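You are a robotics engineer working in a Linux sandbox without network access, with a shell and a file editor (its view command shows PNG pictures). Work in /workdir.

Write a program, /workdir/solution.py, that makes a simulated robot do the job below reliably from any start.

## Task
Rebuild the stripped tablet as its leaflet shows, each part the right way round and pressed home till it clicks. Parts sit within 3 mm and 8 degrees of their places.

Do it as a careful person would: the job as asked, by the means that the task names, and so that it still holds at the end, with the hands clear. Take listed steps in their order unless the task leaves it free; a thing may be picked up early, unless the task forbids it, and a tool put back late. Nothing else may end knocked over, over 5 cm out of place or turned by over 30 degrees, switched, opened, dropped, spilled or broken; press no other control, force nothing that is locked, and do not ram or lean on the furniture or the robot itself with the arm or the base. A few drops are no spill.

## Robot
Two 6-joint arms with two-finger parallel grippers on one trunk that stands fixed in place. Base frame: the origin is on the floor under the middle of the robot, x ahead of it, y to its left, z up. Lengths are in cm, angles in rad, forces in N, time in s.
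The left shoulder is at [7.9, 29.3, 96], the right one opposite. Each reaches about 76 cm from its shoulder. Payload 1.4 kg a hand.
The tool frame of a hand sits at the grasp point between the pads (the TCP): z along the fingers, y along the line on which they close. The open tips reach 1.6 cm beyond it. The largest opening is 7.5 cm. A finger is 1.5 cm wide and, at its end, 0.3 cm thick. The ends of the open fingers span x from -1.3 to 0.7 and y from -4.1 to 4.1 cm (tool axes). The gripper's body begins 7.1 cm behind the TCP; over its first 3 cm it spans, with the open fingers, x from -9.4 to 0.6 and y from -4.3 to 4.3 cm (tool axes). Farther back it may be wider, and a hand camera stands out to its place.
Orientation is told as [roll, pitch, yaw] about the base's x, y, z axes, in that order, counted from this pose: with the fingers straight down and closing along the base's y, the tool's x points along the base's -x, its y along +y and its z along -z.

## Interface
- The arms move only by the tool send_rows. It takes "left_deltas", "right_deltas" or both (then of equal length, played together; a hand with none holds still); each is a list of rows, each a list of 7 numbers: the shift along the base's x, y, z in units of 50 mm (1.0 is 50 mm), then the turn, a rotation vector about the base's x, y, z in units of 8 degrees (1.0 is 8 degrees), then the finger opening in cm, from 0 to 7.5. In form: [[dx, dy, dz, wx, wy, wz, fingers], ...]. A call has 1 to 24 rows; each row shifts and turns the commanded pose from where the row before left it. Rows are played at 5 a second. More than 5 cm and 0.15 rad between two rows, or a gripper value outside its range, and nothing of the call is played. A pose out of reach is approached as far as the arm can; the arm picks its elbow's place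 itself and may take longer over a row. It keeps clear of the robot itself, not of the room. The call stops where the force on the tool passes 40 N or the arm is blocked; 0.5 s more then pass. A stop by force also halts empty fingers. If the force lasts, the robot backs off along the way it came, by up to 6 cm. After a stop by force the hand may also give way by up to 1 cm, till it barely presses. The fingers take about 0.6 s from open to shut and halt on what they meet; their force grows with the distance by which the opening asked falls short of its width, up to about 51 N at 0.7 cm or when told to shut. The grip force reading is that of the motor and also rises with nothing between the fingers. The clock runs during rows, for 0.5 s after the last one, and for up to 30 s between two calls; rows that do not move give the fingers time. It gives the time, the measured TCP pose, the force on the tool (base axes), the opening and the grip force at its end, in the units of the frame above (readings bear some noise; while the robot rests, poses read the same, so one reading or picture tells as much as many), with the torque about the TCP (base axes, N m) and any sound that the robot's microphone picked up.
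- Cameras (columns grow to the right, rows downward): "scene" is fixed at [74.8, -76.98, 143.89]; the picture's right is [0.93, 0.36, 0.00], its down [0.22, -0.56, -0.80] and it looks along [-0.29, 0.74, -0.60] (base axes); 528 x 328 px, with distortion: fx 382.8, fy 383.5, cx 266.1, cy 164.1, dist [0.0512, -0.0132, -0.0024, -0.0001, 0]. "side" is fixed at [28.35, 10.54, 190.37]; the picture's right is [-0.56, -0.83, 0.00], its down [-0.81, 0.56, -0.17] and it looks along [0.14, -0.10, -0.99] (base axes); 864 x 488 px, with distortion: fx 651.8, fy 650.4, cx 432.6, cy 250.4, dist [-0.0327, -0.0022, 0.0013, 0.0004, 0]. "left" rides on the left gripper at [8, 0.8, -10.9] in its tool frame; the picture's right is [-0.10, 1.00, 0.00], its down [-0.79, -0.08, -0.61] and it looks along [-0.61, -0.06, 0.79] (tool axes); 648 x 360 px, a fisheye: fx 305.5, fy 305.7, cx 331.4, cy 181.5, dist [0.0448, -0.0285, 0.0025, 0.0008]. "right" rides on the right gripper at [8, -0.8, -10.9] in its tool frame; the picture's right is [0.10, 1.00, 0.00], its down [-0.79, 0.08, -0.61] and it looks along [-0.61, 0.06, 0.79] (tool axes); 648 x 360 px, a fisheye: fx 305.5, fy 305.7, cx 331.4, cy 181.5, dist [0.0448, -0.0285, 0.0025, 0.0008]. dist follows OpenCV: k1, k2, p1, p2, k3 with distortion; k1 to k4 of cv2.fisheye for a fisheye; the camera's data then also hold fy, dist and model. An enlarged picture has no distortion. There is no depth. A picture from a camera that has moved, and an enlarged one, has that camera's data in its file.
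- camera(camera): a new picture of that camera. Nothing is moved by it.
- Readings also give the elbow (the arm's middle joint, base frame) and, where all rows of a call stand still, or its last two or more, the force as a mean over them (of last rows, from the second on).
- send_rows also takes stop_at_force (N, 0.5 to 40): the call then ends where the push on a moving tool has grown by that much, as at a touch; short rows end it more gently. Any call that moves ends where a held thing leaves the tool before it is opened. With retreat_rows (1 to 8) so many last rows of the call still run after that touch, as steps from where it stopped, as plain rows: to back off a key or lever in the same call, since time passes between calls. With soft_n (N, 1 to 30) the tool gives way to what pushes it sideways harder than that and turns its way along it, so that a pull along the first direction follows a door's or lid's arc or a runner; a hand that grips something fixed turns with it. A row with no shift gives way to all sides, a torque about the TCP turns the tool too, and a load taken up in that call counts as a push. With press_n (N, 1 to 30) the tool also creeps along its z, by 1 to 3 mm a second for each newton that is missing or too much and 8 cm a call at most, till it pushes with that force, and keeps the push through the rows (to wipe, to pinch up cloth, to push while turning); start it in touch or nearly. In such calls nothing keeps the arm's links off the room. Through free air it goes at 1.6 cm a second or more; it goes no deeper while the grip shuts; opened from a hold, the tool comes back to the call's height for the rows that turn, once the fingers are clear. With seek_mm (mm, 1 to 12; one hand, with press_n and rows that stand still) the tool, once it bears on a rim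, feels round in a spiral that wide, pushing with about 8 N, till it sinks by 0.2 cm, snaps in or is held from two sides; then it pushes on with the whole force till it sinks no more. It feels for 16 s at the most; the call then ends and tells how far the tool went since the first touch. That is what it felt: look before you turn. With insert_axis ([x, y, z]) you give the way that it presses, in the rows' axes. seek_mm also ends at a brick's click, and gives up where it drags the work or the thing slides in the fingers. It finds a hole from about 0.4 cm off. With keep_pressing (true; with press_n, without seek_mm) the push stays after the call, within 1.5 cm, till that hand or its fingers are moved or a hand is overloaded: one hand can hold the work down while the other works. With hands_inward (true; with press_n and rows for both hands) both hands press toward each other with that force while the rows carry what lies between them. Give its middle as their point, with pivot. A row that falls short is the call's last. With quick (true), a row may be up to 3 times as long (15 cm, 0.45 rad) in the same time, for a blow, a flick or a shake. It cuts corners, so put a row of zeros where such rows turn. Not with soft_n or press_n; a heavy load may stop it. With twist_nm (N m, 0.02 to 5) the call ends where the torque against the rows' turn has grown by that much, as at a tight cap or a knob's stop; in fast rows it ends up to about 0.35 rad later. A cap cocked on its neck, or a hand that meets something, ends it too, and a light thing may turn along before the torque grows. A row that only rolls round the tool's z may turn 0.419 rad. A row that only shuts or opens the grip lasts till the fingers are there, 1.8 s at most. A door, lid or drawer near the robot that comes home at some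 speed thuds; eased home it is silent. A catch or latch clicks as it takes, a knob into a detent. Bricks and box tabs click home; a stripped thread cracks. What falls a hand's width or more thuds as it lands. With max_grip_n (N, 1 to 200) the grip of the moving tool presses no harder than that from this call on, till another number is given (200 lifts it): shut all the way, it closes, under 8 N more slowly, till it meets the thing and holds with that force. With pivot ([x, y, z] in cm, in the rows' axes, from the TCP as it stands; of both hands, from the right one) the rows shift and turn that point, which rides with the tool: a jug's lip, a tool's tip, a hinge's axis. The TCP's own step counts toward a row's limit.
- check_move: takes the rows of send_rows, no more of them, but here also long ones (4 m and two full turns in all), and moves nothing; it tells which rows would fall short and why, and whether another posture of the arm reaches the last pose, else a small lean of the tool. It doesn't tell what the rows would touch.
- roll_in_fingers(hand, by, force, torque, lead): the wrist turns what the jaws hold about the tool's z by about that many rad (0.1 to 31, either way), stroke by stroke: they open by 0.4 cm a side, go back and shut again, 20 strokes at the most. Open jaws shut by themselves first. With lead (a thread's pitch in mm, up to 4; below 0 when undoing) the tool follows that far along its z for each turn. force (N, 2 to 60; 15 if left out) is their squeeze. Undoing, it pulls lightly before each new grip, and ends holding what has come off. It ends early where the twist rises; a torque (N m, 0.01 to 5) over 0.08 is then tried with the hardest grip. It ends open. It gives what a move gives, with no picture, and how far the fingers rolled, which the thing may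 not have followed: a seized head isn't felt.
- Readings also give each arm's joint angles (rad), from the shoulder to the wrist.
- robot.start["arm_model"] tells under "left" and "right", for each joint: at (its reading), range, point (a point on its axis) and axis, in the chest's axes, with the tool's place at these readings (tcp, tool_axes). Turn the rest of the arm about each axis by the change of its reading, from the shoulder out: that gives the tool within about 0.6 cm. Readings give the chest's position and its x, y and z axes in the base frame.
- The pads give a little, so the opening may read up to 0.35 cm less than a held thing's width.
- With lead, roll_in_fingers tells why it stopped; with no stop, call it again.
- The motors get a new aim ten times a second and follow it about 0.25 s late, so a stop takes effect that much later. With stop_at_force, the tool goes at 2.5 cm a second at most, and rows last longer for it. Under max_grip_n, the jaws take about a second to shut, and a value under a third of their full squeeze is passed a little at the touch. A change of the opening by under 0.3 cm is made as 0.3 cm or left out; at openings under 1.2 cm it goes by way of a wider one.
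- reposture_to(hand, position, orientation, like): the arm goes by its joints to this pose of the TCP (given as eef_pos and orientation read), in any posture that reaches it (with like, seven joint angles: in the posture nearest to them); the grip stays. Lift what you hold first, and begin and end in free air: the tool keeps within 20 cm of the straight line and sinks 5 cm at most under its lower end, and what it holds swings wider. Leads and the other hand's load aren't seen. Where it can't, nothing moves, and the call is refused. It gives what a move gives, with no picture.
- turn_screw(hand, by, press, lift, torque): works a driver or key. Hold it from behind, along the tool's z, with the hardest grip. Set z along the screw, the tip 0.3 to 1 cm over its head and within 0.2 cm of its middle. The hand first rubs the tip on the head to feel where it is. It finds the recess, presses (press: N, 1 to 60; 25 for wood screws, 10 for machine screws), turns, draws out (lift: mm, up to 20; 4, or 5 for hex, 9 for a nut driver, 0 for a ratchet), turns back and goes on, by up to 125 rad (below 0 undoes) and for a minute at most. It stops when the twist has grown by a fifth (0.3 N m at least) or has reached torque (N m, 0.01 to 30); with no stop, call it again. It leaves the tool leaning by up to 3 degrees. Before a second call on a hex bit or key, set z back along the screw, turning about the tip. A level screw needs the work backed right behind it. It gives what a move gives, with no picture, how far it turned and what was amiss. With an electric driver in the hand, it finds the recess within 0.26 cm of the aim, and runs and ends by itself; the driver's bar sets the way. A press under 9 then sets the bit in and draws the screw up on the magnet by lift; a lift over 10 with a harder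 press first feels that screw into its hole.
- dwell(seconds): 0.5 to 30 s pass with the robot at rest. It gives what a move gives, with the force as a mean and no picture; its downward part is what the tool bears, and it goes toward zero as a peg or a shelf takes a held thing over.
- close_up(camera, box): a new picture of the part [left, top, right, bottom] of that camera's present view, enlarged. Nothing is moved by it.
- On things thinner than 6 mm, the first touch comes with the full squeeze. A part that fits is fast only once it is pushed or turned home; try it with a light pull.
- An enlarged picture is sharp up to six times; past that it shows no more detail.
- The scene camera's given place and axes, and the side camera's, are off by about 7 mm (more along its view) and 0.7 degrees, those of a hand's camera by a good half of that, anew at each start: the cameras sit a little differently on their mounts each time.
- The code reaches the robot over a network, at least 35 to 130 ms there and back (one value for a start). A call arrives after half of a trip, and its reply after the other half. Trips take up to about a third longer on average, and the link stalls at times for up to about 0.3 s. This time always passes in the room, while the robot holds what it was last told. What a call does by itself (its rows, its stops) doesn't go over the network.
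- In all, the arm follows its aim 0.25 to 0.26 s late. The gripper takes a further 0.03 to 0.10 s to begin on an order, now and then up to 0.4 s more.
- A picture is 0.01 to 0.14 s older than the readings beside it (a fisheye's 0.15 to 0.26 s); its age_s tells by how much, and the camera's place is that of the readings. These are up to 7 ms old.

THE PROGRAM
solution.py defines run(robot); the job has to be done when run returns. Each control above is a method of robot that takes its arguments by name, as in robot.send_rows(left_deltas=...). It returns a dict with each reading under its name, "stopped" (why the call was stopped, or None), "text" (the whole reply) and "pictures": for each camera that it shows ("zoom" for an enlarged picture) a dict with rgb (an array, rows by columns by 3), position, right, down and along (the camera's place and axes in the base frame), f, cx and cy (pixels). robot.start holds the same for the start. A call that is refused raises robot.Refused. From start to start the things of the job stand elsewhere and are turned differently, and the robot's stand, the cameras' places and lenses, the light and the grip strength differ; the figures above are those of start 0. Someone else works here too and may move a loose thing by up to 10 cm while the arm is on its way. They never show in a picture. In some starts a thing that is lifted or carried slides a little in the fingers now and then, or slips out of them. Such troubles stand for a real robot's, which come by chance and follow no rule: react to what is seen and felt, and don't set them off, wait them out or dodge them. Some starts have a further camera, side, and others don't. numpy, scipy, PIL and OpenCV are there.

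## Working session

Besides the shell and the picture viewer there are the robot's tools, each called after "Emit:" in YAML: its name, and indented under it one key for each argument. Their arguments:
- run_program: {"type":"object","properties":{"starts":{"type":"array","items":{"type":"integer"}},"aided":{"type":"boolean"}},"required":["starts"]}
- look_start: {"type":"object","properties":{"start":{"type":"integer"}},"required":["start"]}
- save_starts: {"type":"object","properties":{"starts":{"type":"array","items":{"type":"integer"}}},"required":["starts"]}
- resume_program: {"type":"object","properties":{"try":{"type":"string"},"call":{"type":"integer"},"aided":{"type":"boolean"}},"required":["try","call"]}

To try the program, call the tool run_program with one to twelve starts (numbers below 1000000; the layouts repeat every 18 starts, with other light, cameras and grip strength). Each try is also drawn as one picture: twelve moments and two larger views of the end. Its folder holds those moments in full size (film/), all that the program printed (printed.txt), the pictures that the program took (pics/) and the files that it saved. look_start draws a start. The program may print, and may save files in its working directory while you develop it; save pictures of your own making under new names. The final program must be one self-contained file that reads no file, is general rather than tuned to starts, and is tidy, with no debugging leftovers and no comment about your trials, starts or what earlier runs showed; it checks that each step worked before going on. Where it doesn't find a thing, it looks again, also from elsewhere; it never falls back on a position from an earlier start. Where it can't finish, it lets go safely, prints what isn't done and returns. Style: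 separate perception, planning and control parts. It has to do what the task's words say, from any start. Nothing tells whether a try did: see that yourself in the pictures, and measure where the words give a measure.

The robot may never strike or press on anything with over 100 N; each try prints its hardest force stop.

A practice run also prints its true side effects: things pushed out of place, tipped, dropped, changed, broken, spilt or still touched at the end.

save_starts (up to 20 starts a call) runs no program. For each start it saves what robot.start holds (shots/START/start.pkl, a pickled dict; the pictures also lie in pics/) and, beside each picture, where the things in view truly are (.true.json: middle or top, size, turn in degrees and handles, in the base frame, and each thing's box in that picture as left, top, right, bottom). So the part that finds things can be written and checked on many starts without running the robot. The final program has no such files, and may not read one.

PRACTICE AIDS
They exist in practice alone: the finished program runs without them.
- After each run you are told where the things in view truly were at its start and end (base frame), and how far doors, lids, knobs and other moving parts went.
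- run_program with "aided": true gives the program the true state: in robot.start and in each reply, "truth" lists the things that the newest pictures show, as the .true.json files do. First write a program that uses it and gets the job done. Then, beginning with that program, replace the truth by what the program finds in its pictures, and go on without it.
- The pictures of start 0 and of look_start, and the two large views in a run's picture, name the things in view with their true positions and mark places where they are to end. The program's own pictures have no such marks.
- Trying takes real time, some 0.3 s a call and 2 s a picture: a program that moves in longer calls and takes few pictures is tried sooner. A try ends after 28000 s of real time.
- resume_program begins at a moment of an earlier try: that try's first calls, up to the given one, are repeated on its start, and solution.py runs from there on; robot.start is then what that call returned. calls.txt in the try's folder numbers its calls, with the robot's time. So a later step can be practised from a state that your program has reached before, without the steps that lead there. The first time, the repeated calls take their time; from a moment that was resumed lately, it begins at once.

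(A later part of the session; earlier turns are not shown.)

```bash
cd /workdir && cat src/00_head.py src/40_arm.py src/30_kinematics.py
```

```text
"""Rebuild the stripped tablet in the order of its leaflet.

Layout of this file
  geometry    rigid transforms
  catalogue   shape, print and seat of every part, and the order of the leaflet
  perception  pictures, search and edge fitting of the catalogue's models
  planning    arm kinematics, choice of hand and grip
  control     friction-aware arm motion, looking, picking, placing, pressing
  job         the leaflet's steps with their checks and retries

Lengths are in cm, angles in rad, forces in N.
"""
import contextlib
import copy
import functools
import itertools
import re
from collections import namedtuple

import cv2
import numpy as np
from scipy.linalg import block_diag, eigh
from scipy.spatial.transform import Rotation


# ============================================================================
# Geometry
# ============================================================================

def pose(xyz=(0, 0, 0), rot=None):
    """A 4x4 transform from a position and a rotation matrix."""
    T = np.eye(4)
    T[:3, 3] = xyz
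    if rot is not None:
        T[:3, :3] = rot
    return T


def turn(rotvec):
    return cv2.Rodrigues(np.asarray(rotvec, float))[0]


def rotvec(R):
    return Rotation.from_matrix(R[:3, :3]).as_rotvec()


def flat(x, y, z=0.0, yaw=0.0):
    """The pose of a thing that lies level."""
    return pose((x, y, z), turn((0, 0, yaw)))


def inv(T):
    return pose(-T[:3, :3].T @ T[:3, 3], T[:3, :3].T)


def apply(T, points):
    return np.asarray(points, float) @ T[:3, :3].T + T[:3, 3]


def step(xi):
    """A small motion (shift, rotation vector) as a transform."""
    return pose(xi[:3], turn(xi[3:]))


def unstep(T):
    return np.r_[T[:3, 3], rotvec(T)]


def wrap(angle):
    return (angle + np.pi) % (2 * np.pi) - np.pi


def yaw_of(T):
    return np.arctan2(T[1, 0] - T[0, 1], T[0, 0] + T[1, 1])


def tilt_of(T):
    return np.arccos(np.clip(T[2, 2], -1, 1))


def levelled(T, z=None):
    return flat(T[0, 3], T[1, 3], T[2, 3] if z is None else z, yaw_of(T))


def lifted(T, height):
    return flat(0, 0, height) @ T


def at_height(T, camera, z):
    """A pose moved along a camera's line of sight to a height."""
    eye, ray = camera[:3, 3], T[:3, 3] - camera[:3, 3]
    return pose(eye + ray * (z - eye[2]) / ray[2], T[:3, :3])


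def apart(A, B):
    """Distance between two poses as seen from above."""
    return np.linalg.norm(A[:2, 3] - B[:2, 3])


def angle_between(A, B):
    return np.arccos(np.clip((np.sum(A[:3, :3] * B[:3, :3]) - 1) / 2, -1, 1))


def unit(v):
    return v / np.maximum(np.linalg.norm(v, axis=-1, keepdims=True), 1e-9)


class Setback(Exception):
    """A step did not go as meant; the job takes stock and tries again."""
def TRACE(*args): pass  # DEV
def LOG(*args): pass  # DEV
def MOTION(*args): pass  # DEV
def REPORT(*args): pass  # DEV
def TRUTH(*args): pass  # DEV
def CHECKPOINT(*args): pass  # DEV


# ============================================================================
# Control
# ============================================================================

PLAY = np.array([0.010, 0.028, 0.015, 0.019, 0.019, 0.014])     # how far a sliding joint trails its aim
BACKLASH = np.array([0.0027, 0, 0, 0, 0, 0])                    # how far a link may stay behind its motor
SHOULDER = np.eye(6)[1]                                         # the joint that raises and lowers the arm
CLOSE_VIEW = [200, 10, 460, 200]                                # the fingertips and what lies round them


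class Ear:
    """What the microphone has told since a part was taken in hand."""

    def __init__(self):
        self.forget()

    def forget(self):
        self.clicks = 0
        self.latched = False    # the part has clicked and not popped loose since
        self.strays = 0         # pops that must have come from other parts

    def listen(self, reply):
        for line in re.findall(r"^heard.*", reply.get("text", ""), re.MULTILINE):
            for sound in re.findall(r"snap|click|pop", line):
                self.clicks += sound != "pop"
                self.strays += sound == "pop" and not self.latched
                self.latched = sound != "pop"
            LOG("   HEARD", line)  # DEV


class Arm:
    """One arm, steered joint by joint so that each joint's friction can be made up for."""

    def __init__(self, robot, side, ear):
        self.robot, self.side, self.ear = robot, side, ear
        self.chain = Chain(robot.start, side)
        self.belief = Belief(self.chain)
        self.q = None
        self.read(robot.start)
        self.command, self.aim, self.opening = self.tool, self.q, OPEN
        self.told_mount = inv(self.tool) @ Picture(robot.start["pictures"][side]).told
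        self.mount = inv(HAND) @ self.told_mount
        self.play = np.array([PLAY, PLAY])      # going up, going down
        self.parked = self.relaxed = False

    # -- readings

    def read(self, reply):
        """Take in the sounds, and the joint angles sharpened by the finer reading of the tool's pose."""
        self.ear.listen(reply)
        q, position, angles, self.width = (np.array(reply[f"{self.side}_{name}"], float)
                                           for name in ("joint angles", "eef_pos", "orientation", "width"))
        q, R = q[JOINTS], Rotation.from_euler("xyz", angles).as_matrix() @ DOWN
        now, scale = self.chain.forward(q), np.repeat([0.1, 1.0], 3)
        error = np.r_[position - now[:3, 3], rotvec(R @ now[:3, :3].T)] * scale
        J = self.chain.jacobian(q) * scale[:, None]
        self.update(q + np.linalg.solve(J.T @ J + np.eye(6), J.T @ error))

    def update(self, q):
        self.q = q if self.q is None else np.clip(self.q, q - BACKLASH, q + BACKLASH)
        self.tool = self.chain.forward(self.q)

    def hand(self, anchor):
        return self.belief.hand(self.q, anchor)

    def camera(self, anchor):
        return self.hand(anchor) @ self.mount

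    def picture(self, view=CLOSE_VIEW):
        reply = self.robot.close_up(camera=self.side, box=view)
        self.ear.listen(reply)
        picture = Picture(reply["pictures"]["zoom"])
        self.update(self.chain.solve(picture.told @ inv(self.told_mount)))
        hide_hand(picture, self.mount, self.width)
        return picture

    def lever(self, anchor, point):
        """Shift of a point (in the hand's frame) per radian of each joint."""
        wrist = apply(inv(self.chain.tool @ HAND), self.chain.wrist)
        reach = self.hand(anchor)[:3, :3] @ (point - wrist)
        return self.chain.lever(self.q, apply(self.tool @ HAND, wrist) + reach)

    # -- raw motion

    def play_rows(self, rows, **options):
        """Returns what cut the rows short, if anything did."""
        try:
            reply = self.robot.send_rows(**{f"{self.side}_deltas": rows}, **options)
        except self.robot.Refused as refusal:
            return str(refusal)
        self.read(reply)
        short = [line for line in reply["text"].splitlines() if "out of reach" in line]
        return reply["stopped"] or " ".join(short)

    def send(self, aims, **options):
        """Play joint aims, one a row."""
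        rows, stride = [], 2.95 if options.get("quick") else 0.98
        aims = self.chain.within(aims, 0.015)
        for aim in aims:
            T = self.chain.forward(aim)
            shift, spin = T[:3, 3] - self.command[:3, 3], rotvec(T[:3, :3] @ self.command[:3, :3].T)
            count = int(max(np.linalg.norm(shift) / 5, np.linalg.norm(spin) / 0.15) / stride) + 1
            rows += [(np.r_[shift / 5, np.degrees(spin) / 8] / count).tolist() + [self.opening]] * count
            self.command = T
        self.aim, self.relaxed = aims[-1], False
        before = self.q  # DEV
        for first in range(0, len(rows), 24):
            trouble = self.play_rows(rows[first:first + 24], **options)
            if trouble:
                self.recover()
                raise Setback(trouble)
        MOTION(self, before, aims)  # DEV

    def recover(self):
        """After a stop the command is lost: draw back and set it anew."""
        for _ in range(3):
            outward = (self.tool[:3, 3] - self.chain.points[0]) * (1, 1, 0)
            away = unit(unit(outward) * np.clip((38 - np.linalg.norm(outward)) / 25, -0.6, 0.6) + (0, 0, 1))
            self.play_rows([[*(0.25 * away).tolist(), 0, 0, 0, self.opening]] * 4)
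            if self.reposture(self.chain.within(self.chain.inverse(pose(away) @ self.tool)[0], 0.15)):
                return
        self.command = self.tool

    def reposture(self, q):
        """Go to joint angles in one swing; this also tells where the command stands."""
        T = self.chain.forward(q)
        angles = Rotation.from_matrix(T[:3, :3] @ DOWN).as_euler("xyz")
        try:
            reply = self.robot.reposture_to(hand=self.side, position=T[:3, 3].tolist(), orientation=angles.tolist(),
                                            like=np.insert(self.q, 2, 0).tolist())
        except self.robot.Refused:
            return False
        self.read(reply)
        self.aim, self.command, self.relaxed = q, T, False
        return not reply["stopped"]

    def synchronise(self):
        """Set the command anew: hard pushes and the other arm's stops shift it unannounced."""
        self.reposture(self.chain.within(self.rest(), 0.03))

    def fingers(self, opening, **options):
        """Open or shut the fingers, in a row of their own so that it lasts till they are there."""
        if not self.relaxed and np.abs(self.rest() - self.aim).max() > 0.003:
            self.relax()
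        self.opening = float(np.clip(opening, 0, OPEN))
        self.send([self.aim], **options)

    # -- motion that makes up for friction

    def lead(self, direction):
        """How far the aim must run ahead of joints that are to move that way, or to stay."""
        return np.where(direction > 0, self.play[0], np.where(direction < 0, -self.play[1], (self.play[0] - self.play[1]) / 2))

    def rest(self):
        """The aim at which no joint is urged either way."""
        return self.q + self.lead(np.zeros(6))

    def follow(self, path, load=None):
        """Move through joint angles, one a row, and come to rest at the last.
        `load` is added to the aims; without one the move also measures the friction."""
        path = np.array([self.q, *path])
        direction, aims, run = np.zeros(6), [], np.zeros(6)
        for k in range(1, len(path)):
            ahead = path[min(k + 2, len(path) - 1)] - path[k - 1]
            turning = np.where(np.abs(ahead) > 0.003, np.sign(ahead), direction)
            run = np.where(turning == direction, run, 0) + np.abs(path[k] - path[k - 1])
            direction = turning
            aims.append(path[k] + self.lead(direction) + (0 if load is None else load))
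        self.send(aims + aims[-1:])
        if load is None:
            self.learn(direction * (run > 0.015))

    def learn(self, direction):
        """Take note of how far the joints that have just slid freely stay behind their aims."""
        lag = np.clip((self.aim - self.q) * direction, 0.2 * PLAY, 2.5 * PLAY)
        for row, way in enumerate((1, -1)):
            self.play[row] += np.where(direction == way, 0.35 * (lag - self.play[row]), 0)

    def line(self, start, end, pace):
        """Joint angles from start to end, eased, with the tool's height changing evenly
        and its camera clear of the robot."""
        A, B = self.chain.forward(start), self.chain.forward(end)
        length = max(np.linalg.norm(B[:3, 3] - A[:3, 3]) / pace, np.abs(end - start).max() / 0.11)
        path = []
        for share in np.linspace(0, 1, int(1.25 * length) + 3)[1:-1]:
            share = 0.5 * share + 0.25 * (1 - np.cos(np.pi * share))
            T = self.chain.forward(start + share * (end - start))
            T[2, 3] = A[2, 3] + share * (B[2, 3] - A[2, 3])
            T[:2, 3] += unit(T[:2, 3] - self.chain.points[0, :2]) * max(0, -1 - self_clearance(T))
            path.append(self.chain.inverse(T)[0])
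        return path + [end]

    def glide(self, goal, pace=1.5, load=None):
        self.follow(self.line(self.q, goal, pace), load)

    def travel(self, above, goal, pace=4.0):
        """Straight up to one posture and across to another."""
        rise = self.line(self.q, above, 2.0) if np.abs(above - self.q).max() > 0.004 else []
        self.follow(rise + self.line(above, goal, pace))

    def nudge(self, steps):
        """Turn stuck wrist joints by a few milliradians with short pulses."""
        if np.abs(steps).max() > 0.024:
            steps = steps * (np.abs(steps) > 0.008)
            return self.follow([self.q + steps / 2, self.q + steps])
        way, count = np.sign(steps) * (np.abs(steps) > 0.0008), int(np.abs(steps).max() / 0.008) + 1
        self.send([self.q + self.lead(way) + way * (0.007 + 2.8 * np.abs(steps) / count), self.rest()] * count)

    def sink(self, depth, touching=False):
        """Lower the tool (or raise it) by the shoulder alone, while friction holds the other joints.
        Unless it may be touching something, it goes on till it has got there. Returns how far it sank."""
        rate, height = -self.chain.jacobian(self.q)[2, 1], self.tool[2, 3]
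        goal, way = self.q[1] + depth / rate, np.sign(depth / rate) * SHOULDER
        for _ in range(1 if touching else 4):
            start, run = self.q + self.lead(way), (goal - self.q[1]) * SHOULDER
            start += way * max(0, way @ (self.aim - start))
            before, count = self.q, int(abs(run[1] * rate) / 0.35) + 2
            self.send([start + run * min(1, k / count) for k in range(1, count + 2)])
            if not touching and way @ (self.q - before) > 0.004:
                self.learn(way)
            if (goal - self.q[1]) * way[1] * abs(rate) < 0.12 + 0.15 * abs(depth):
                break
        self.relax()
        return height - self.tool[2, 3]

    def dwell(self, seconds):
        self.read(self.robot.dwell(seconds=seconds))

    def relax(self):
        """Take the urge off the joints, so that none slips on later."""
        self.send([self.rest()])
        self.relaxed = True

    def ramp(self, aim, count):
        self.send([self.aim + (aim - self.aim) * min(1, k / count) for k in range(1, count + 2)])


# ============================================================================
# Planning
# ============================================================================

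JOINTS = [0, 1, 3, 4, 5, 6]     # the six real joints among the seven readings
DOWN = np.diag([-1.0, 1.0, -1.0])   # the tool's axes with the fingers straight down
OPEN = 7.5                      # the fingers' widest opening
STIFFNESS = np.array([8000, 8000, 8000, 1000, 1000, 1000.0])    # of the joints, in N cm per radian
SIGHT_LINE = np.array([-0.41, 0, 0.91])     # through the middle of the close view, in the hand's axes


class Chain:
    """One arm: a turning base, three joints in its plane, and two at the wrist."""

    def __init__(self, start, side):
        model = start["arm_model"][side]
        chest = pose(start["chest position"], np.array(start["chest axes"]).T)
        self.limits = np.array(model["range"])[JOINTS]
        self.points = apply(chest, np.array(model["point"])[JOINTS])
        self.axes = unit(np.array(model["axis"])[JOINTS] @ chest[:3, :3].T)
        self.tool = chest @ pose(model["tcp"], Rotation.from_matrix(np.array(model["tool_axes"]).T).as_matrix())
        self.tool, self.points, self.axes = self.frames(-np.array(model["at"])[JOINTS])
        self.wrist = np.array([self.points[5, 0], self.points[4, 1], self.points[4, 2]])
        self.limits[2, 0] = -np.arctan2(*(self.points[3] - self.points[2])[[0, 2]])     # a straight elbow

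    def within(self, q, margin):
        """The nearest joint angles that keep a margin from the limits."""
        return np.clip(q, self.limits[:, 0] + margin, self.limits[:, 1] - margin)

    def frames(self, q):
        """The tool's pose and every joint's point and axis at the angles q."""
        T, points, axes = np.eye(4), [], []
        for point, axis, angle in zip(self.points, self.axes, q):
            points.append(apply(T, point))
            axes.append(T[:3, :3] @ axis)
            R = turn(axis * angle)
            T = T @ pose(point - R @ point, R)
        return T @ self.tool, np.array(points), np.array(axes)

    def forward(self, q):
        return self.frames(q)[0]

    def jacobian(self, q):
        """Shift of the TCP and turn of the tool (base axes) per radian of each joint."""
        T, points, axes = self.frames(q)
        return np.vstack([np.cross(axes, T[:3, 3] - points).T, axes.T])

    def lever(self, q, point):
        """Shift of a point that rides with the tool, per radian of each joint."""
        _, points, axes = self.frames(q)
        return np.cross(axes, point - points).T

    def inverse(self, T):
        """Joint angles for a tool pose, and the room left to the nearest limit:
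        cm of stretch, or tenths of a radian at a joint. Below zero it is out of reach."""
        base, shoulder, elbow, forearm = self.points[:4]
        wrist = apply(T @ inv(self.tool), self.wrist)
        azimuth = np.arctan2(wrist[1] - base[1], wrist[0] - base[0])
        plane = turn((0, 0, -azimuth))
        z = plane @ T[:3, 2]
        lean = np.arctan2(z[0], z[2]) % (2 * np.pi)
        span = (plane @ (wrist - base) + base - shoulder
                - (self.wrist[2] - forearm[2]) * np.array([np.sin(lean), 0, np.cos(lean)]))[[0, 2]]
        upper, lower = (elbow - shoulder)[[0, 2]], (forearm - elbow)[[0, 2]]
        a, b, c = (np.linalg.norm(v) for v in (upper, lower, span))
        bend = np.arccos(np.clip((c * c - a * a - b * b) / (2 * a * b), -1, 1))
        q = np.zeros(6)
        q[0] = azimuth * self.axes[0, 2]
        q[1] = np.arctan2(*span) - np.arctan2(b * np.sin(bend), a + b * np.cos(bend))
        q[2] = bend - np.arctan2(*lower)
        q[3] = lean - q[1] - q[2]
        q[4] = np.arccos(np.clip(z[1] * self.tool[1, 2], -1, 1))
        R = turn((0, 0, azimuth)) @ turn((0, lean, 0)) @ turn(self.axes[4] * q[4])
        q[5] = rotvec(R.T @ T[:3, :3] @ self.tool[:3, :3].T) @ self.axes[5]
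        margins = np.minimum(q - self.limits[:, 0], self.limits[:, 1] - q)
        return q, min(a + b - c, 10 * margins.min())

    def solve(self, T):
        """Joint angles that match a pose within reach exactly."""
        q = self.inverse(T)[0]
        for _ in range(2):
            now = self.forward(q)
            error = np.r_[T[:3, 3] - now[:3, 3], rotvec(T[:3, :3] @ now[:3, :3].T)]
            q = q + np.clip(np.linalg.lstsq(self.jacobian(q), error, rcond=1e-5)[0], -0.01, 0.01)
        return q
```

```bash
cd /workdir && cat src/50_skills.py
```

```text
Tolerance = namedtuple("Tolerance", "along across height tilt yaw")     # across is the way the fingers close
WIDE_VIEW = [150, 0, 510, 220]
PARKING = 26, 48, 96            # x, distance from the middle, z


class Skills:
    """What the hands can do with a thing, each under the eye of their cameras."""

    def __init__(self, robot):
        self.scene, self.ear = Scene(), Ear()
        self.arms = [Arm(robot, side, self.ear) for side in ("left", "right")]
        self.planner = Planner(self.scene, self.arms)
        self.errand = None      # the arm that set out last, and the hand's pose that it made for

    @property
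    def shell(self):
        return self.scene.bases["shell"].anchor

    def other(self, arm):
        return self.arms[arm is self.arms[0]]

    # -- getting about

    def park(self, arm):
        x, y, z = PARKING
        y *= np.sign(arm.chain.points[0, 1])
        arm.synchronise()
        above = lifted(arm.tool, np.clip(86 - arm.tool[2, 3], 0, 8))
        arm.travel(arm.chain.solve(above), arm.chain.solve(pose((x, y, z), leaning(np.sign(y) * 0.7, 0))))
        arm.parked = True

    def load(self, arm):
        return next((thing for thing in self.scene.things if thing.holder is arm), None)

    def cruising_height(self, arm, here, hand, anchor):
        """How high the fingertips must be for the hand and its load to pass over all between two poses."""
        load = self.load(arm)
        body = [BULK, *(BLADE + (0, side * (max(arm.width, arm.opening) / 2 + 0.5), 0) for side in (-1, 1))]
        body = np.vstack(body + ([apply(load.local, load.model.skin[::3])] if load else []))
        start, end = (arm.belief.joints(lifted(T, 3), anchor) for T in (here, hand))
        height = MAT_TOP + 1.0
        for q in np.linspace(start, end, int(np.abs(end - start).max() / 0.06 + apart(here, hand) / 3) + 2):
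            T = arm.belief.hand(q, anchor)
            points = apply(T, body)
            height = max(height, T[2, 3] + (self.scene.ceiling(points, 2.2) - points[:, 2]).max())
        return height + (1.3 + 0.06 * load.model.radius if load else 2.5)

    def surface(self, arm, anchor):
        """Raise the fingertips over whatever lies between them."""
        tips = arm.hand(anchor)[None, :3, 3]
        depth = self.scene.ceiling(tips, 0.5)[0] + 0.3 - tips[0, 2]
        if depth > 0:
            arm.sink(-depth - 0.4)

    def go(self, arm, hand, anchor, opening, alone=True):
        """Take the hand to a pose, low over whatever is on the way."""
        self.errand = arm, hand
        if alone and not self.other(arm).parked:
            self.park(self.other(arm))
        arm.synchronise()
        if abs(opening - arm.opening) > 0.3:
            self.surface(arm, anchor)
        arm.opening = opening
        here, arm.parked = arm.hand(anchor), False
        if apart(here, hand) > 2.5 or angle_between(here, hand) > 0.3:
            height = self.cruising_height(arm, here, hand, anchor)
            ends = [lifted(T, max(0, height - T[2, 3])) for T in (here, hand)]
            arm.travel(*(arm.belief.joints(T, anchor) for T in ends), 2.8 if self.load(arm) else 4.0)
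            if hand[2, 3] > height - 0.3:
                return
        elif hand[2, 3] > here[2, 3] + 1:
            return arm.travel(*(arm.belief.joints(T, anchor) for T in (lifted(here, hand[2, 3] - here[2, 3]), hand)))
        self.glide(arm, hand, anchor)

    def glide(self, arm, hand, anchor):
        tool = arm.belief.tool(hand, anchor)
        if arm.chain.inverse(tool)[1] < 0.3:
            raise Setback("out of reach")
        arm.glide(arm.chain.solve(tool))

    def servo(self, arm, anchor, look, target, point, tolerance, hover=0.0, tries=14, done=lambda: False):
        """Look and step till a point of the hand (in its own frame) is where target() wants it, or till done().
        With `hover` it ends that much higher, on the arc along which the shoulder will lower it."""
        gain, last = np.ones(6), np.zeros(6)
        for count in range(tries + 1):
            look()
            if done():
                return
            tool = arm.belief.tool(target(), anchor, q=arm.q)
            if arm.chain.inverse(tool)[1] < 0.3:
                raise Setback("out of reach")
            goal, lever = arm.chain.solve(tool), arm.lever(anchor, point)
            spin = arm.chain.jacobian(arm.q)[3:]
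            if np.linalg.norm(np.r_[lever[:2], 8 * spin] @ (goal - arm.q)) > (2.8 if hover else 1.2):
                raise Setback("the work is not where it was")
            across = unit(arm.tool[:3, 1] * (1, 1, 0))
            weights = np.vstack([np.cross(across, (0, 0, 1)) @ lever / tolerance.along, across @ lever / tolerance.across,
                                 spin[:2] / tolerance.tilt, spin[2] / tolerance.yaw])
            if hover:
                weights -= np.outer(weights[:, 1], lever[2] / lever[2, 1])
            error, excess = weights @ (goal - arm.q), lever[2] @ (arm.q - goal) - hover
            LOG("      servo", (error * (tolerance.along, tolerance.across, tolerance.tilt, tolerance.tilt, tolerance.yaw)).round(3), "z %.2f" % excess, "|e| %.1f" % np.linalg.norm(error))  # DEV
            level = abs(excess) < tolerance.height * (1 + 0.04 * count)
            if count == tries and hover and np.linalg.norm(error) > 4:
                raise Setback("the hand can't be steered to its place")
            if np.linalg.norm(error) < 1.2 + 0.05 * count and level or count == tries:
                return
            steps, wrist = np.zeros(6), weights[:, 3:]
            steps[3:] = np.linalg.solve(wrist.T @ wrist + 100 * np.eye(3), wrist.T @ error)
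            strayed = abs(excess) > 1.5 or abs(goal[2] - arm.q[2]) > 0.05
            if np.linalg.norm(error - weights @ steps) > 0.9 + 0.04 * count or strayed:
                goal[1] += hover / lever[2, 1]
                arm.glide(goal)
                gain, last = np.ones(6), np.zeros(6)
                if np.abs(arm.q - goal).max() > 0.08:
                    raise Setback("the hand has met something")
            elif not level:
                sunk = arm.sink(excess)
                if hover and excess > 0.5 and sunk < 0.2 * excess:
                    raise Setback("the hand has met something")
            else:
                stuck = (steps * last > 0) & (np.abs(steps) > 0.6 * np.abs(last))
                gain, last = np.where(stuck, np.minimum(1.6 * gain, 3.0), 1.0), steps
                arm.nudge(steps + np.clip((gain - 1) * steps, -0.005, 0.005))

    # -- looking

    def view(self, arm, anchor, reach, skip=(), box=CLOSE_VIEW, limit=2.5):
        """Take a picture and tell the arm where it is. Returns the picture and whether the anchor showed.
        A surprise is looked at twice, as the arm may have been swaying. If it stays and is beyond
        the limit, it is the anchor that has moved."""
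        jumps = []
        while len(jumps) < 2:
            picture = arm.picture(box)
            sighting = self.scene.sight(arm, picture, anchor, skip, reach)
            if sighting is None:
                return picture, False
            (hand, covariance), believed = sighting, arm.hand(anchor)
            jumps.append((hand - believed)[:2, 3])
            jump, doubt = np.linalg.norm(jumps[-1]), arm.belief.doubt(arm.q, anchor)[:2].max()
            if jump < 3 * doubt:
                break
            LOG("   JUMP", unstep(inv(believed) @ hand), "doubt %.2f" % doubt)  # DEV
            arm.dwell(0.7)
        else:
            sway = np.linalg.norm(jumps[1] - jumps[0])
            covariance = covariance + np.diag(np.repeat([sway, sway / 25], 3) ** 2)
            jump = max(0, jump - 2 * sway)
            anchor.jolt(jump)
        if arm.belief.knows(anchor) and jump + 8 * abs(yaw_of(hand @ inv(believed))) > limit * (1 + doubt):
            self.scene.move_anchor(anchor, believed @ inv(hand) @ anchor.pose, 1.0)
            raise Setback("the shell or a tray has moved")
        arm.belief.note(arm.q, anchor, hand, covariance)
        return picture, True

    def follow_creep(self):
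        """Guess the shell's or a tray's pose anew when many small pushes have added up."""
        for arm, base in itertools.product(self.arms, self.scene.bases.values()):
            T = arm.hand(Anchor(base.pose)) @ inv(arm.hand(base.anchor)) @ base.pose
            if misfit(base.model, T, base.pose) > 4:
                LOG("   CREPT", base.kind, unstep(inv(base.pose) @ T))  # DEV
                self.scene.move_anchor(base.anchor, T, 0)
                base.anchor.renew()

    def observe(self, arm, thing, reach=3.0, sure=False):
        """Take a picture and update where a lying thing is, and the hand with it. Returns how well it showed.
        One that doesn't show is looked for, unless it is sure to be where it was."""
        picture, grounded = self.view(arm, thing.anchor, reach, [thing])
        score, local, firm = self.scene.track(arm, picture, thing, grounded)
        if score < 0.6 and not sure:
            thing.lost = True
            found = self.scene.hunt(picture, arm.camera(thing.anchor), thing, thing.pose[:3, 3],
                                    max(4.0, 0.7 * reach), score < 0.45)
            if found and found[0][0] > max(0.55, score + 0.1):
                thing.rest(thing.anchor, found[0][1], False)
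                score, local, firm = self.scene.track(arm, picture, thing, grounded)
            if score < 0.45:
                raise Setback(f"the {thing.kind} is not where it was")
        if score > 0.45:
            thing.local, thing.firm, thing.lost = local, firm, False
            self.check_way(arm, picture, thing)
        return score

    def inspect(self, arm, thing):
        """Take a picture and update where the hand is, and a held thing in it."""
        self.check_grip(arm, thing)
        picture, _ = self.view(arm, thing.anchor, 4.0 * (thing.kind != "cover"))
        result = self.scene.measure(arm, picture, thing, thing.grasped, (0.08, 0.08, 0.02, 0.02, 0.02, 0.04), 0.2)
        if result.score < 0.6 or misfit(thing.model, result.pose, thing.grasped) > 0.12:
            loose = self.scene.measure(arm, picture, thing, thing.grasped, (0.5, 0.5, 0.15, 0.15, 0.15, 0.1), 0.9)
            if loose.score > max(0.45, result.score + 0.03):
                LOG("   SLID", unstep(inv(thing.grasped) @ loose.pose))  # DEV
                result, thing.grasped = loose, loose.pose
        if result.score > 0.45:
            thing.local = result.pose
            self.check_way(arm, picture, thing)

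    def watch(self, arm, thing):
        """Update where the cover is, which hides the shell from the hand above it, by the other hand's view."""
        eye = self.other(arm)
        if eye.parked:
            self.go(eye, self.planner.post(eye), self.shell, OPEN, alone=False)
            eye.relax()
        picture, _ = self.view(eye, self.shell, 3.0)

        def best_fit(guesses):
            return max((self.scene.measure(eye, picture, thing, inv(self.shell.pose) @ T, (1, 1, 0.5, 0.05, 0.05, 0.05), slack)
                        for T in guesses for slack in (0.4, 1.5)), key=lambda r: r.score)

        result = best_fit([thing.pose])
        if result.score < 0.55:
            yaws = yaw_of(thing.pose) + np.linspace(-0.2, 0.2, 5)
            found = search(picture, eye.camera(self.shell), [(thing.model, np.eye(4))], thing.pose[:3, 3], 8, yaws, 3)
            result = best_fit([thing.pose] + [T for _, T in found])
        if result.score < 0.4:
            raise Setback(f"the {thing.kind} does not show")
        if thing.holder:
            noise = np.diag(np.repeat([0.01, 0.001], 3) ** 2)
            arm.belief.note(arm.q, self.shell, self.shell.pose @ result.pose @ inv(thing.local), noise)
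        else:
            thing.local = result.pose
        LOG("   watch", unstep(result.pose), TRUTH(thing))  # DEV
        self.check_way(eye, picture, thing)
        return result.score

    def check_way(self, arm, picture, thing):
        """Turn a thing's pose half round if its print keeps showing that way."""
        if thing.kind in SYMMETRY or thing.toppled:
            return
        vote = way_round(picture, thing.model, inv(arm.camera(thing.anchor)) @ thing.pose)
        thing.doubts = thing.doubts + 1 if vote < -0.15 else 0
        LOG("   WAY %.2f" % vote, thing.kind) if vote < 0.1 else 0  # DEV
        if thing.doubts >= 3:
            thing.local = thing.grasped = thing.local @ flat(0, 0, 0, np.pi)
            thing.doubts = 0
            raise Setback(f"the {thing.kind} is the other way round")

    def check_grip(self, arm, thing):
        if abs(arm.width - thing.width) > 0.3:
            arm.fingers(0)
        if arm.width < min(HANDLING[thing.kind].size or thing.model.size[:2]) - 0.55:
            thing.rest(thing.anchor, levelled(thing.pose, MAT_TOP), False)
            thing.lost = True
            raise Setback(f"the {thing.kind} is not in the fingers")

    def look_at(self, point, anchor, distance, box=CLOSE_VIEW, **choice):
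        """Take a hand to where it sees a point. Returns the arm, its picture and whether the anchor showed."""
        vantage = self.planner.vantage(point, anchor, distance, **choice)
        if vantage is None:
            raise Setback("nowhere to look from")
        arm, hand = vantage
        self.go(arm, hand, anchor, OPEN)
        return arm, *self.view(arm, anchor, 11.0, box=box)

    # -- handling

    def pick(self, hold, thing):
        """Close the fingers on a thing, and find how it sits in them."""
        arm, grip, anchor, model = hold.arm, hold.grip, thing.anchor, thing.model
        planned = hold.pose @ grip.hand
        hover, gap = thing.top - apply(planned, BLADE[:4])[:, 2].min() + 0.5, (hold.opening - grip.width) / 2
        middle = np.array([-FINGER_END / 2, 0, 0])

        def target():
            swing = turn((0, 0, yaw_of(thing.pose @ inv(hold.pose))))
            return pose(apply(thing.pose @ inv(hold.pose), planned[:3, 3]), swing @ planned[:3, :3])

        def look(reach=3.0):
            self.observe(arm, thing, reach)
            if misfit(model, thing.pose, hold.pose) > 2.0 or tilt_of(thing.pose @ inv(hold.pose)) > 0.22:
                raise Setback(f"the {thing.kind} has moved")

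        self.go(arm, lifted(target(), hover + 3), anchor, hold.opening)
        look(11.0)
        now = self.planner.hold(arm, thing, grip, thing.pose, anchor, True)
        if now is None or now.cost > hold.cost + 3:
            raise Setback(f"the {thing.kind} can't be taken as planned")
        self.glide(arm, lifted(target(), hover), anchor)
        tilt, along = min(0.06, 0.15 / grip.width), 0.12 if thing.kind == "motor" else 0.2
        self.servo(arm, anchor, look, target, middle, Tolerance(along, min(0.2, 0.4 * gap), 0.3, tilt, 0.04), hover)
        excess, tips = arm.hand(anchor)[2, 3] - target()[2, 3], fingertips(target(), hold.opening)
        if (self.scene.ground(tips, [thing]) - tips[:, 2]).max() > -0.08:
            arm.sink(excess + 0.35, True)     # a thin part on flat ground is taken with the tips on that ground
        else:
            arm.sink(excess)
            self.servo(arm, anchor, look, lambda: lifted(target(), -0.09), middle,
                       Tolerance(1.6 * along, 0.25, 0.2, 2 * tilt, 0.08), tries=5)
        self.close(arm, thing, hold)
        arm.sink(-0.9)
        self.check_grip(arm, thing)

    def close(self, arm, thing, hold):
        arm.fingers(0, max_grip_n=40 if thing.kind == "cover" else 22)
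        try:
            if abs(arm.width - hold.grip.width + 0.1) > 0.4:
                raise Setback(f"the fingers missed the {thing.kind}")
            hand = arm.hand(thing.anchor)
            across = unit(hand[:3, 1] * (1, 1, 0))
            centred = pose(across * (across @ (hand[:3, 3] - thing.pose[:3, 3]))) @ thing.pose
            thing.rest(thing.anchor, centred, thing.firm)
            self.observe(arm, thing, sure=True)
        except Setback:
            arm.fingers(hold.opening)
            arm.sink(-1.5)
            raise
        thing.local = thing.grasped = inv(arm.hand(thing.anchor)) @ thing.pose
        thing.holder, thing.width, thing.haunts = arm, arm.width, []
        LOG("   closed w %.2f" % arm.width, "tips at", inv(thing.local)[:3, 3])  # DEV

    def place(self, hold, thing, anchor, allowed, watched=False):
        """Put a held thing down at the hold's pose, with no corner farther off than allowed.
        One that its seat catches is let go at once, since lifting it would lift the shell."""
        arm, model = hold.arm, thing.model
        thing.anchor, floor = anchor, apply(hold.pose, model.corners)[:, 2].min()
        tips = fingertips(hold.pose @ inv(thing.local), arm.width)
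        drop = np.clip((self.scene.ground(tips) - tips[:, 2]).max(), 0, 0.5)    # the fingertips land first by so much
        goal, hover = lifted(hold.pose, drop), 0.5 + 0.03 * model.radius
        tolerance = Tolerance(0.45 * allowed, 0.45 * allowed, 0.22, min(0.05, max(0.2, 0.4 * allowed) / model.radius),
                              0.4 * allowed / model.radius)

        def target():
            return goal @ inv(thing.local)

        def gap():
            return apply(thing.pose, model.corners)[:, 2].min() - floor - drop

        def look():
            self.watch(arm, thing) if watched else self.inspect(arm, thing)

        def caught():
            return self.ear.latched and gap() < 0.3

        def land():
            for leniency in (1, 1.1, 1.2, 1.3, 4):
                self.servo(arm, anchor, look, target, thing.local[:3, 3], tolerance, hover, done=caught)
                for _ in range(0 if caught() else 3):
                    arm.sink(gap() + 0.13 + 1.5 * arm.belief.doubt(arm.q, anchor)[2], True)
                    look()
                    LOG("   landed", unstep(inv(goal) @ thing.pose), "gap %.2f drop %.2f" % (gap(), drop))  # DEV
                    if gap() < 0.13:
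                        break
                if caught() or misfit(model, thing.pose, goal) < allowed * leniency:
                    return
                arm.sink(gap() - hover)
            raise Setback(f"the {thing.kind} could not be laid in its place")

        if watched:
            self.inspect(arm, thing)
        doubt = arm.belief.doubt(arm.belief.joints(target(), anchor), anchor)[2]
        self.go(arm, lifted(target(), hover + (4.5 if watched else min(2.5, 1.2 + 3 * doubt))), anchor, 0.0)
        look()
        self.glide(arm, lifted(target(), hover), anchor)
        try:
            land()
        except Setback:
            if not caught():
                raise
        T = levelled(thing.pose, floor)
        arm.fingers(hold.opening)
        thing.rest(anchor, T, thing.kind != "cover")
        anchor.jolt(0.1)
        arm.sink(HANDLING[thing.kind].tips - model.high[2] - 0.9)
        self.watch(arm, thing) if watched else self.observe(arm, thing)
        LOG("   lies", unstep(inv(levelled(goal, floor)) @ thing.pose))  # DEV
        return arm

    def turn_back(self, thing, hold, hand, anchor):
        """Take a toppled part, turn the hand to a pose low over the mat and let it go there."""
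        arm = hold.arm
        self.pick(hold, thing)
        thing.anchor = anchor
        self.go(arm, lifted(hand, 2.5), anchor, 0.0)
        self.inspect(arm, thing)
        self.glide(arm, lifted(hand, 0.8), anchor)
        arm.sink(1.0, True)
        self.check_grip(arm, thing)
        thing.rest(anchor, thing.pose, False)
        thing.lost = True
        arm.fingers(arm.width + 1.5)
        arm.sink(-2.5)

    def touch(self, poke, thing, point, look, precision):
        """Set closed fingers lightly on a point of a thing."""
        arm, anchor = poke.arm, thing.anchor
        offset = pose(-point()) @ poke.hand

        def target():
            return pose(point()) @ offset

        near = apart(arm.hand(anchor), target()) < 2.5
        if near:
            self.surface(arm, anchor)
            arm.fingers(0)
        self.go(arm, lifted(target(), 0.8 if near else 3.0), anchor, 0.0)
        if not near:
            look()
            self.glide(arm, lifted(target(), 0.8), anchor)
        self.servo(arm, anchor, look, target, poke.tip, Tolerance(precision, precision, 0.45, 0.1, 0.2), 0.8)
        arm.sink(arm.hand(anchor)[2, 3] - target()[2, 3] + 0.35, True)
        return -arm.lever(anchor, poke.tip)[2] / STIFFNESS      # the aim's offset for each newton downwards

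    def press(self, thing, spot, forces, prefer):
        """Push a thing down at a spot in short, ever firmer strokes till it clicks."""
        def point():
            return apply(thing.pose, (*spot, thing.model.height(np.array([spot], float))[0]))

        def look():
            self.view(poke.arm, thing.anchor, 3.0)

        poke = self.planner.poke(thing, point(), max(forces), prefer)
        if poke is None:
            raise Setback(f"the {thing.kind} is out of reach")
        arm, clicks = poke.arm, self.ear.clicks
        newton = self.touch(poke, thing, point, look, min(0.3, 0.15 * thing.model.size[:2].min()))
        base = arm.q + arm.lead(SHOULDER)
        try:
            arm.ramp(base + 5 * newton, 2)
            for force in itertools.takewhile(lambda _: self.ear.clicks == clicks, forces):
                aims = [base + share * newton for share in (0.5 * force, force, force, force, 0.5 * force, 5)]
                arm.send(aims, quick=True)
                LOG("   pushed", force, "lag %.1f" % np.linalg.norm(arm.chain.forward(aims[1])[:3, 3] - arm.tool[:3, 3]), "tip", apply(inv(thing.pose) @ arm.hand(thing.anchor), poke.tip))  # DEV
            arm.ramp(arm.rest(), 2)
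            arm.sink(-1.2)
        except Setback:     # the arm could push no harder and has drawn back
            self.planner.snags.append(self.errand)
            thing.anchor.jolt(1.0)
        thing.anchor.jolt(0.4)
        return arm

    def slide(self, thing, choices, shift, force, look):
        """Move a thing along under a fingertip, set on the handiest spot of the first
        choice that has any within reach. Returns the arm and how far the fingertip went."""
        for spots in choices:
            spots = np.c_[spots, thing.model.height(np.array(spots, float))]
            pokes = [(self.planner.poke(thing, apply(thing.pose, spot), force, shift=shift), spot) for spot in spots]
            poke, spot = min(pokes, key=lambda item: item[0].cost if item[0] else np.inf)
            if poke:
                break
        else:
            raise Setback(f"the {thing.kind} is out of reach")
        arm, anchor = poke.arm, thing.anchor
        LOG("   slide", thing.kind, arm.side, "spot", spot, "shift", shift, "pitch %.0f" % np.degrees(tilt_of(poke.hand @ pose(rot=DOWN))))  # DEV
        newton = self.touch(poke, thing, lambda: apply(thing.pose, spot), lambda: look(arm), 0.35)
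        start = arm.hand(anchor)
        goal = arm.belief.joints(pose(shift) @ start, anchor)
        drag = 0.5 * unit(shift) @ arm.lever(anchor, poke.tip) / STIFFNESS      # against the friction on the ground
        arm.ramp(arm.q + arm.lead(SHOULDER) + force * newton, 3)
        arm.glide(goal, 0.6, force * (newton + drag))
        for _ in range(3):
            went = (apply(arm.hand(anchor), poke.tip) - apply(start, poke.tip))
            LOG("   went", went, "hand turned", rotvec(arm.hand(anchor)[:3, :3] @ start[:3, :3].T), "lag", arm.aim - arm.q)  # DEV
            if np.linalg.norm(shift - went) < 0.8:
                break
            arm.ramp(arm.aim + goal - arm.q, 4)
        went = (apply(arm.hand(anchor), poke.tip) - apply(start, poke.tip)) * (1, 1, 0)
        arm.ramp(arm.rest(), 2)
        arm.sink(-2.0)
        return arm, went

    def drag(self, thing, shift):
        """Slide a loose thing to where it can be taken."""
        grid = np.array(list(itertools.product((-1, 0, 1), repeat=2)))
        choices = [np.unique(grid * np.maximum(thing.model.size[:2] / 2 - inset, 0), axis=0) for inset in (1.3, 0.55)]
        arm, went = self.slide(thing, choices, shift, 6, lambda arm: self.observe(arm, thing))
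        thing.rest(thing.anchor, pose(went) @ thing.pose, False)
        thing.shifts += 1
        self.observe(arm, thing)
        LOG("   dragged to", thing.pose[:3, 3], "yaw %.0f tilt %.0f" % (np.degrees(yaw_of(thing.pose)), np.degrees(tilt_of(thing.pose))))  # DEV
```

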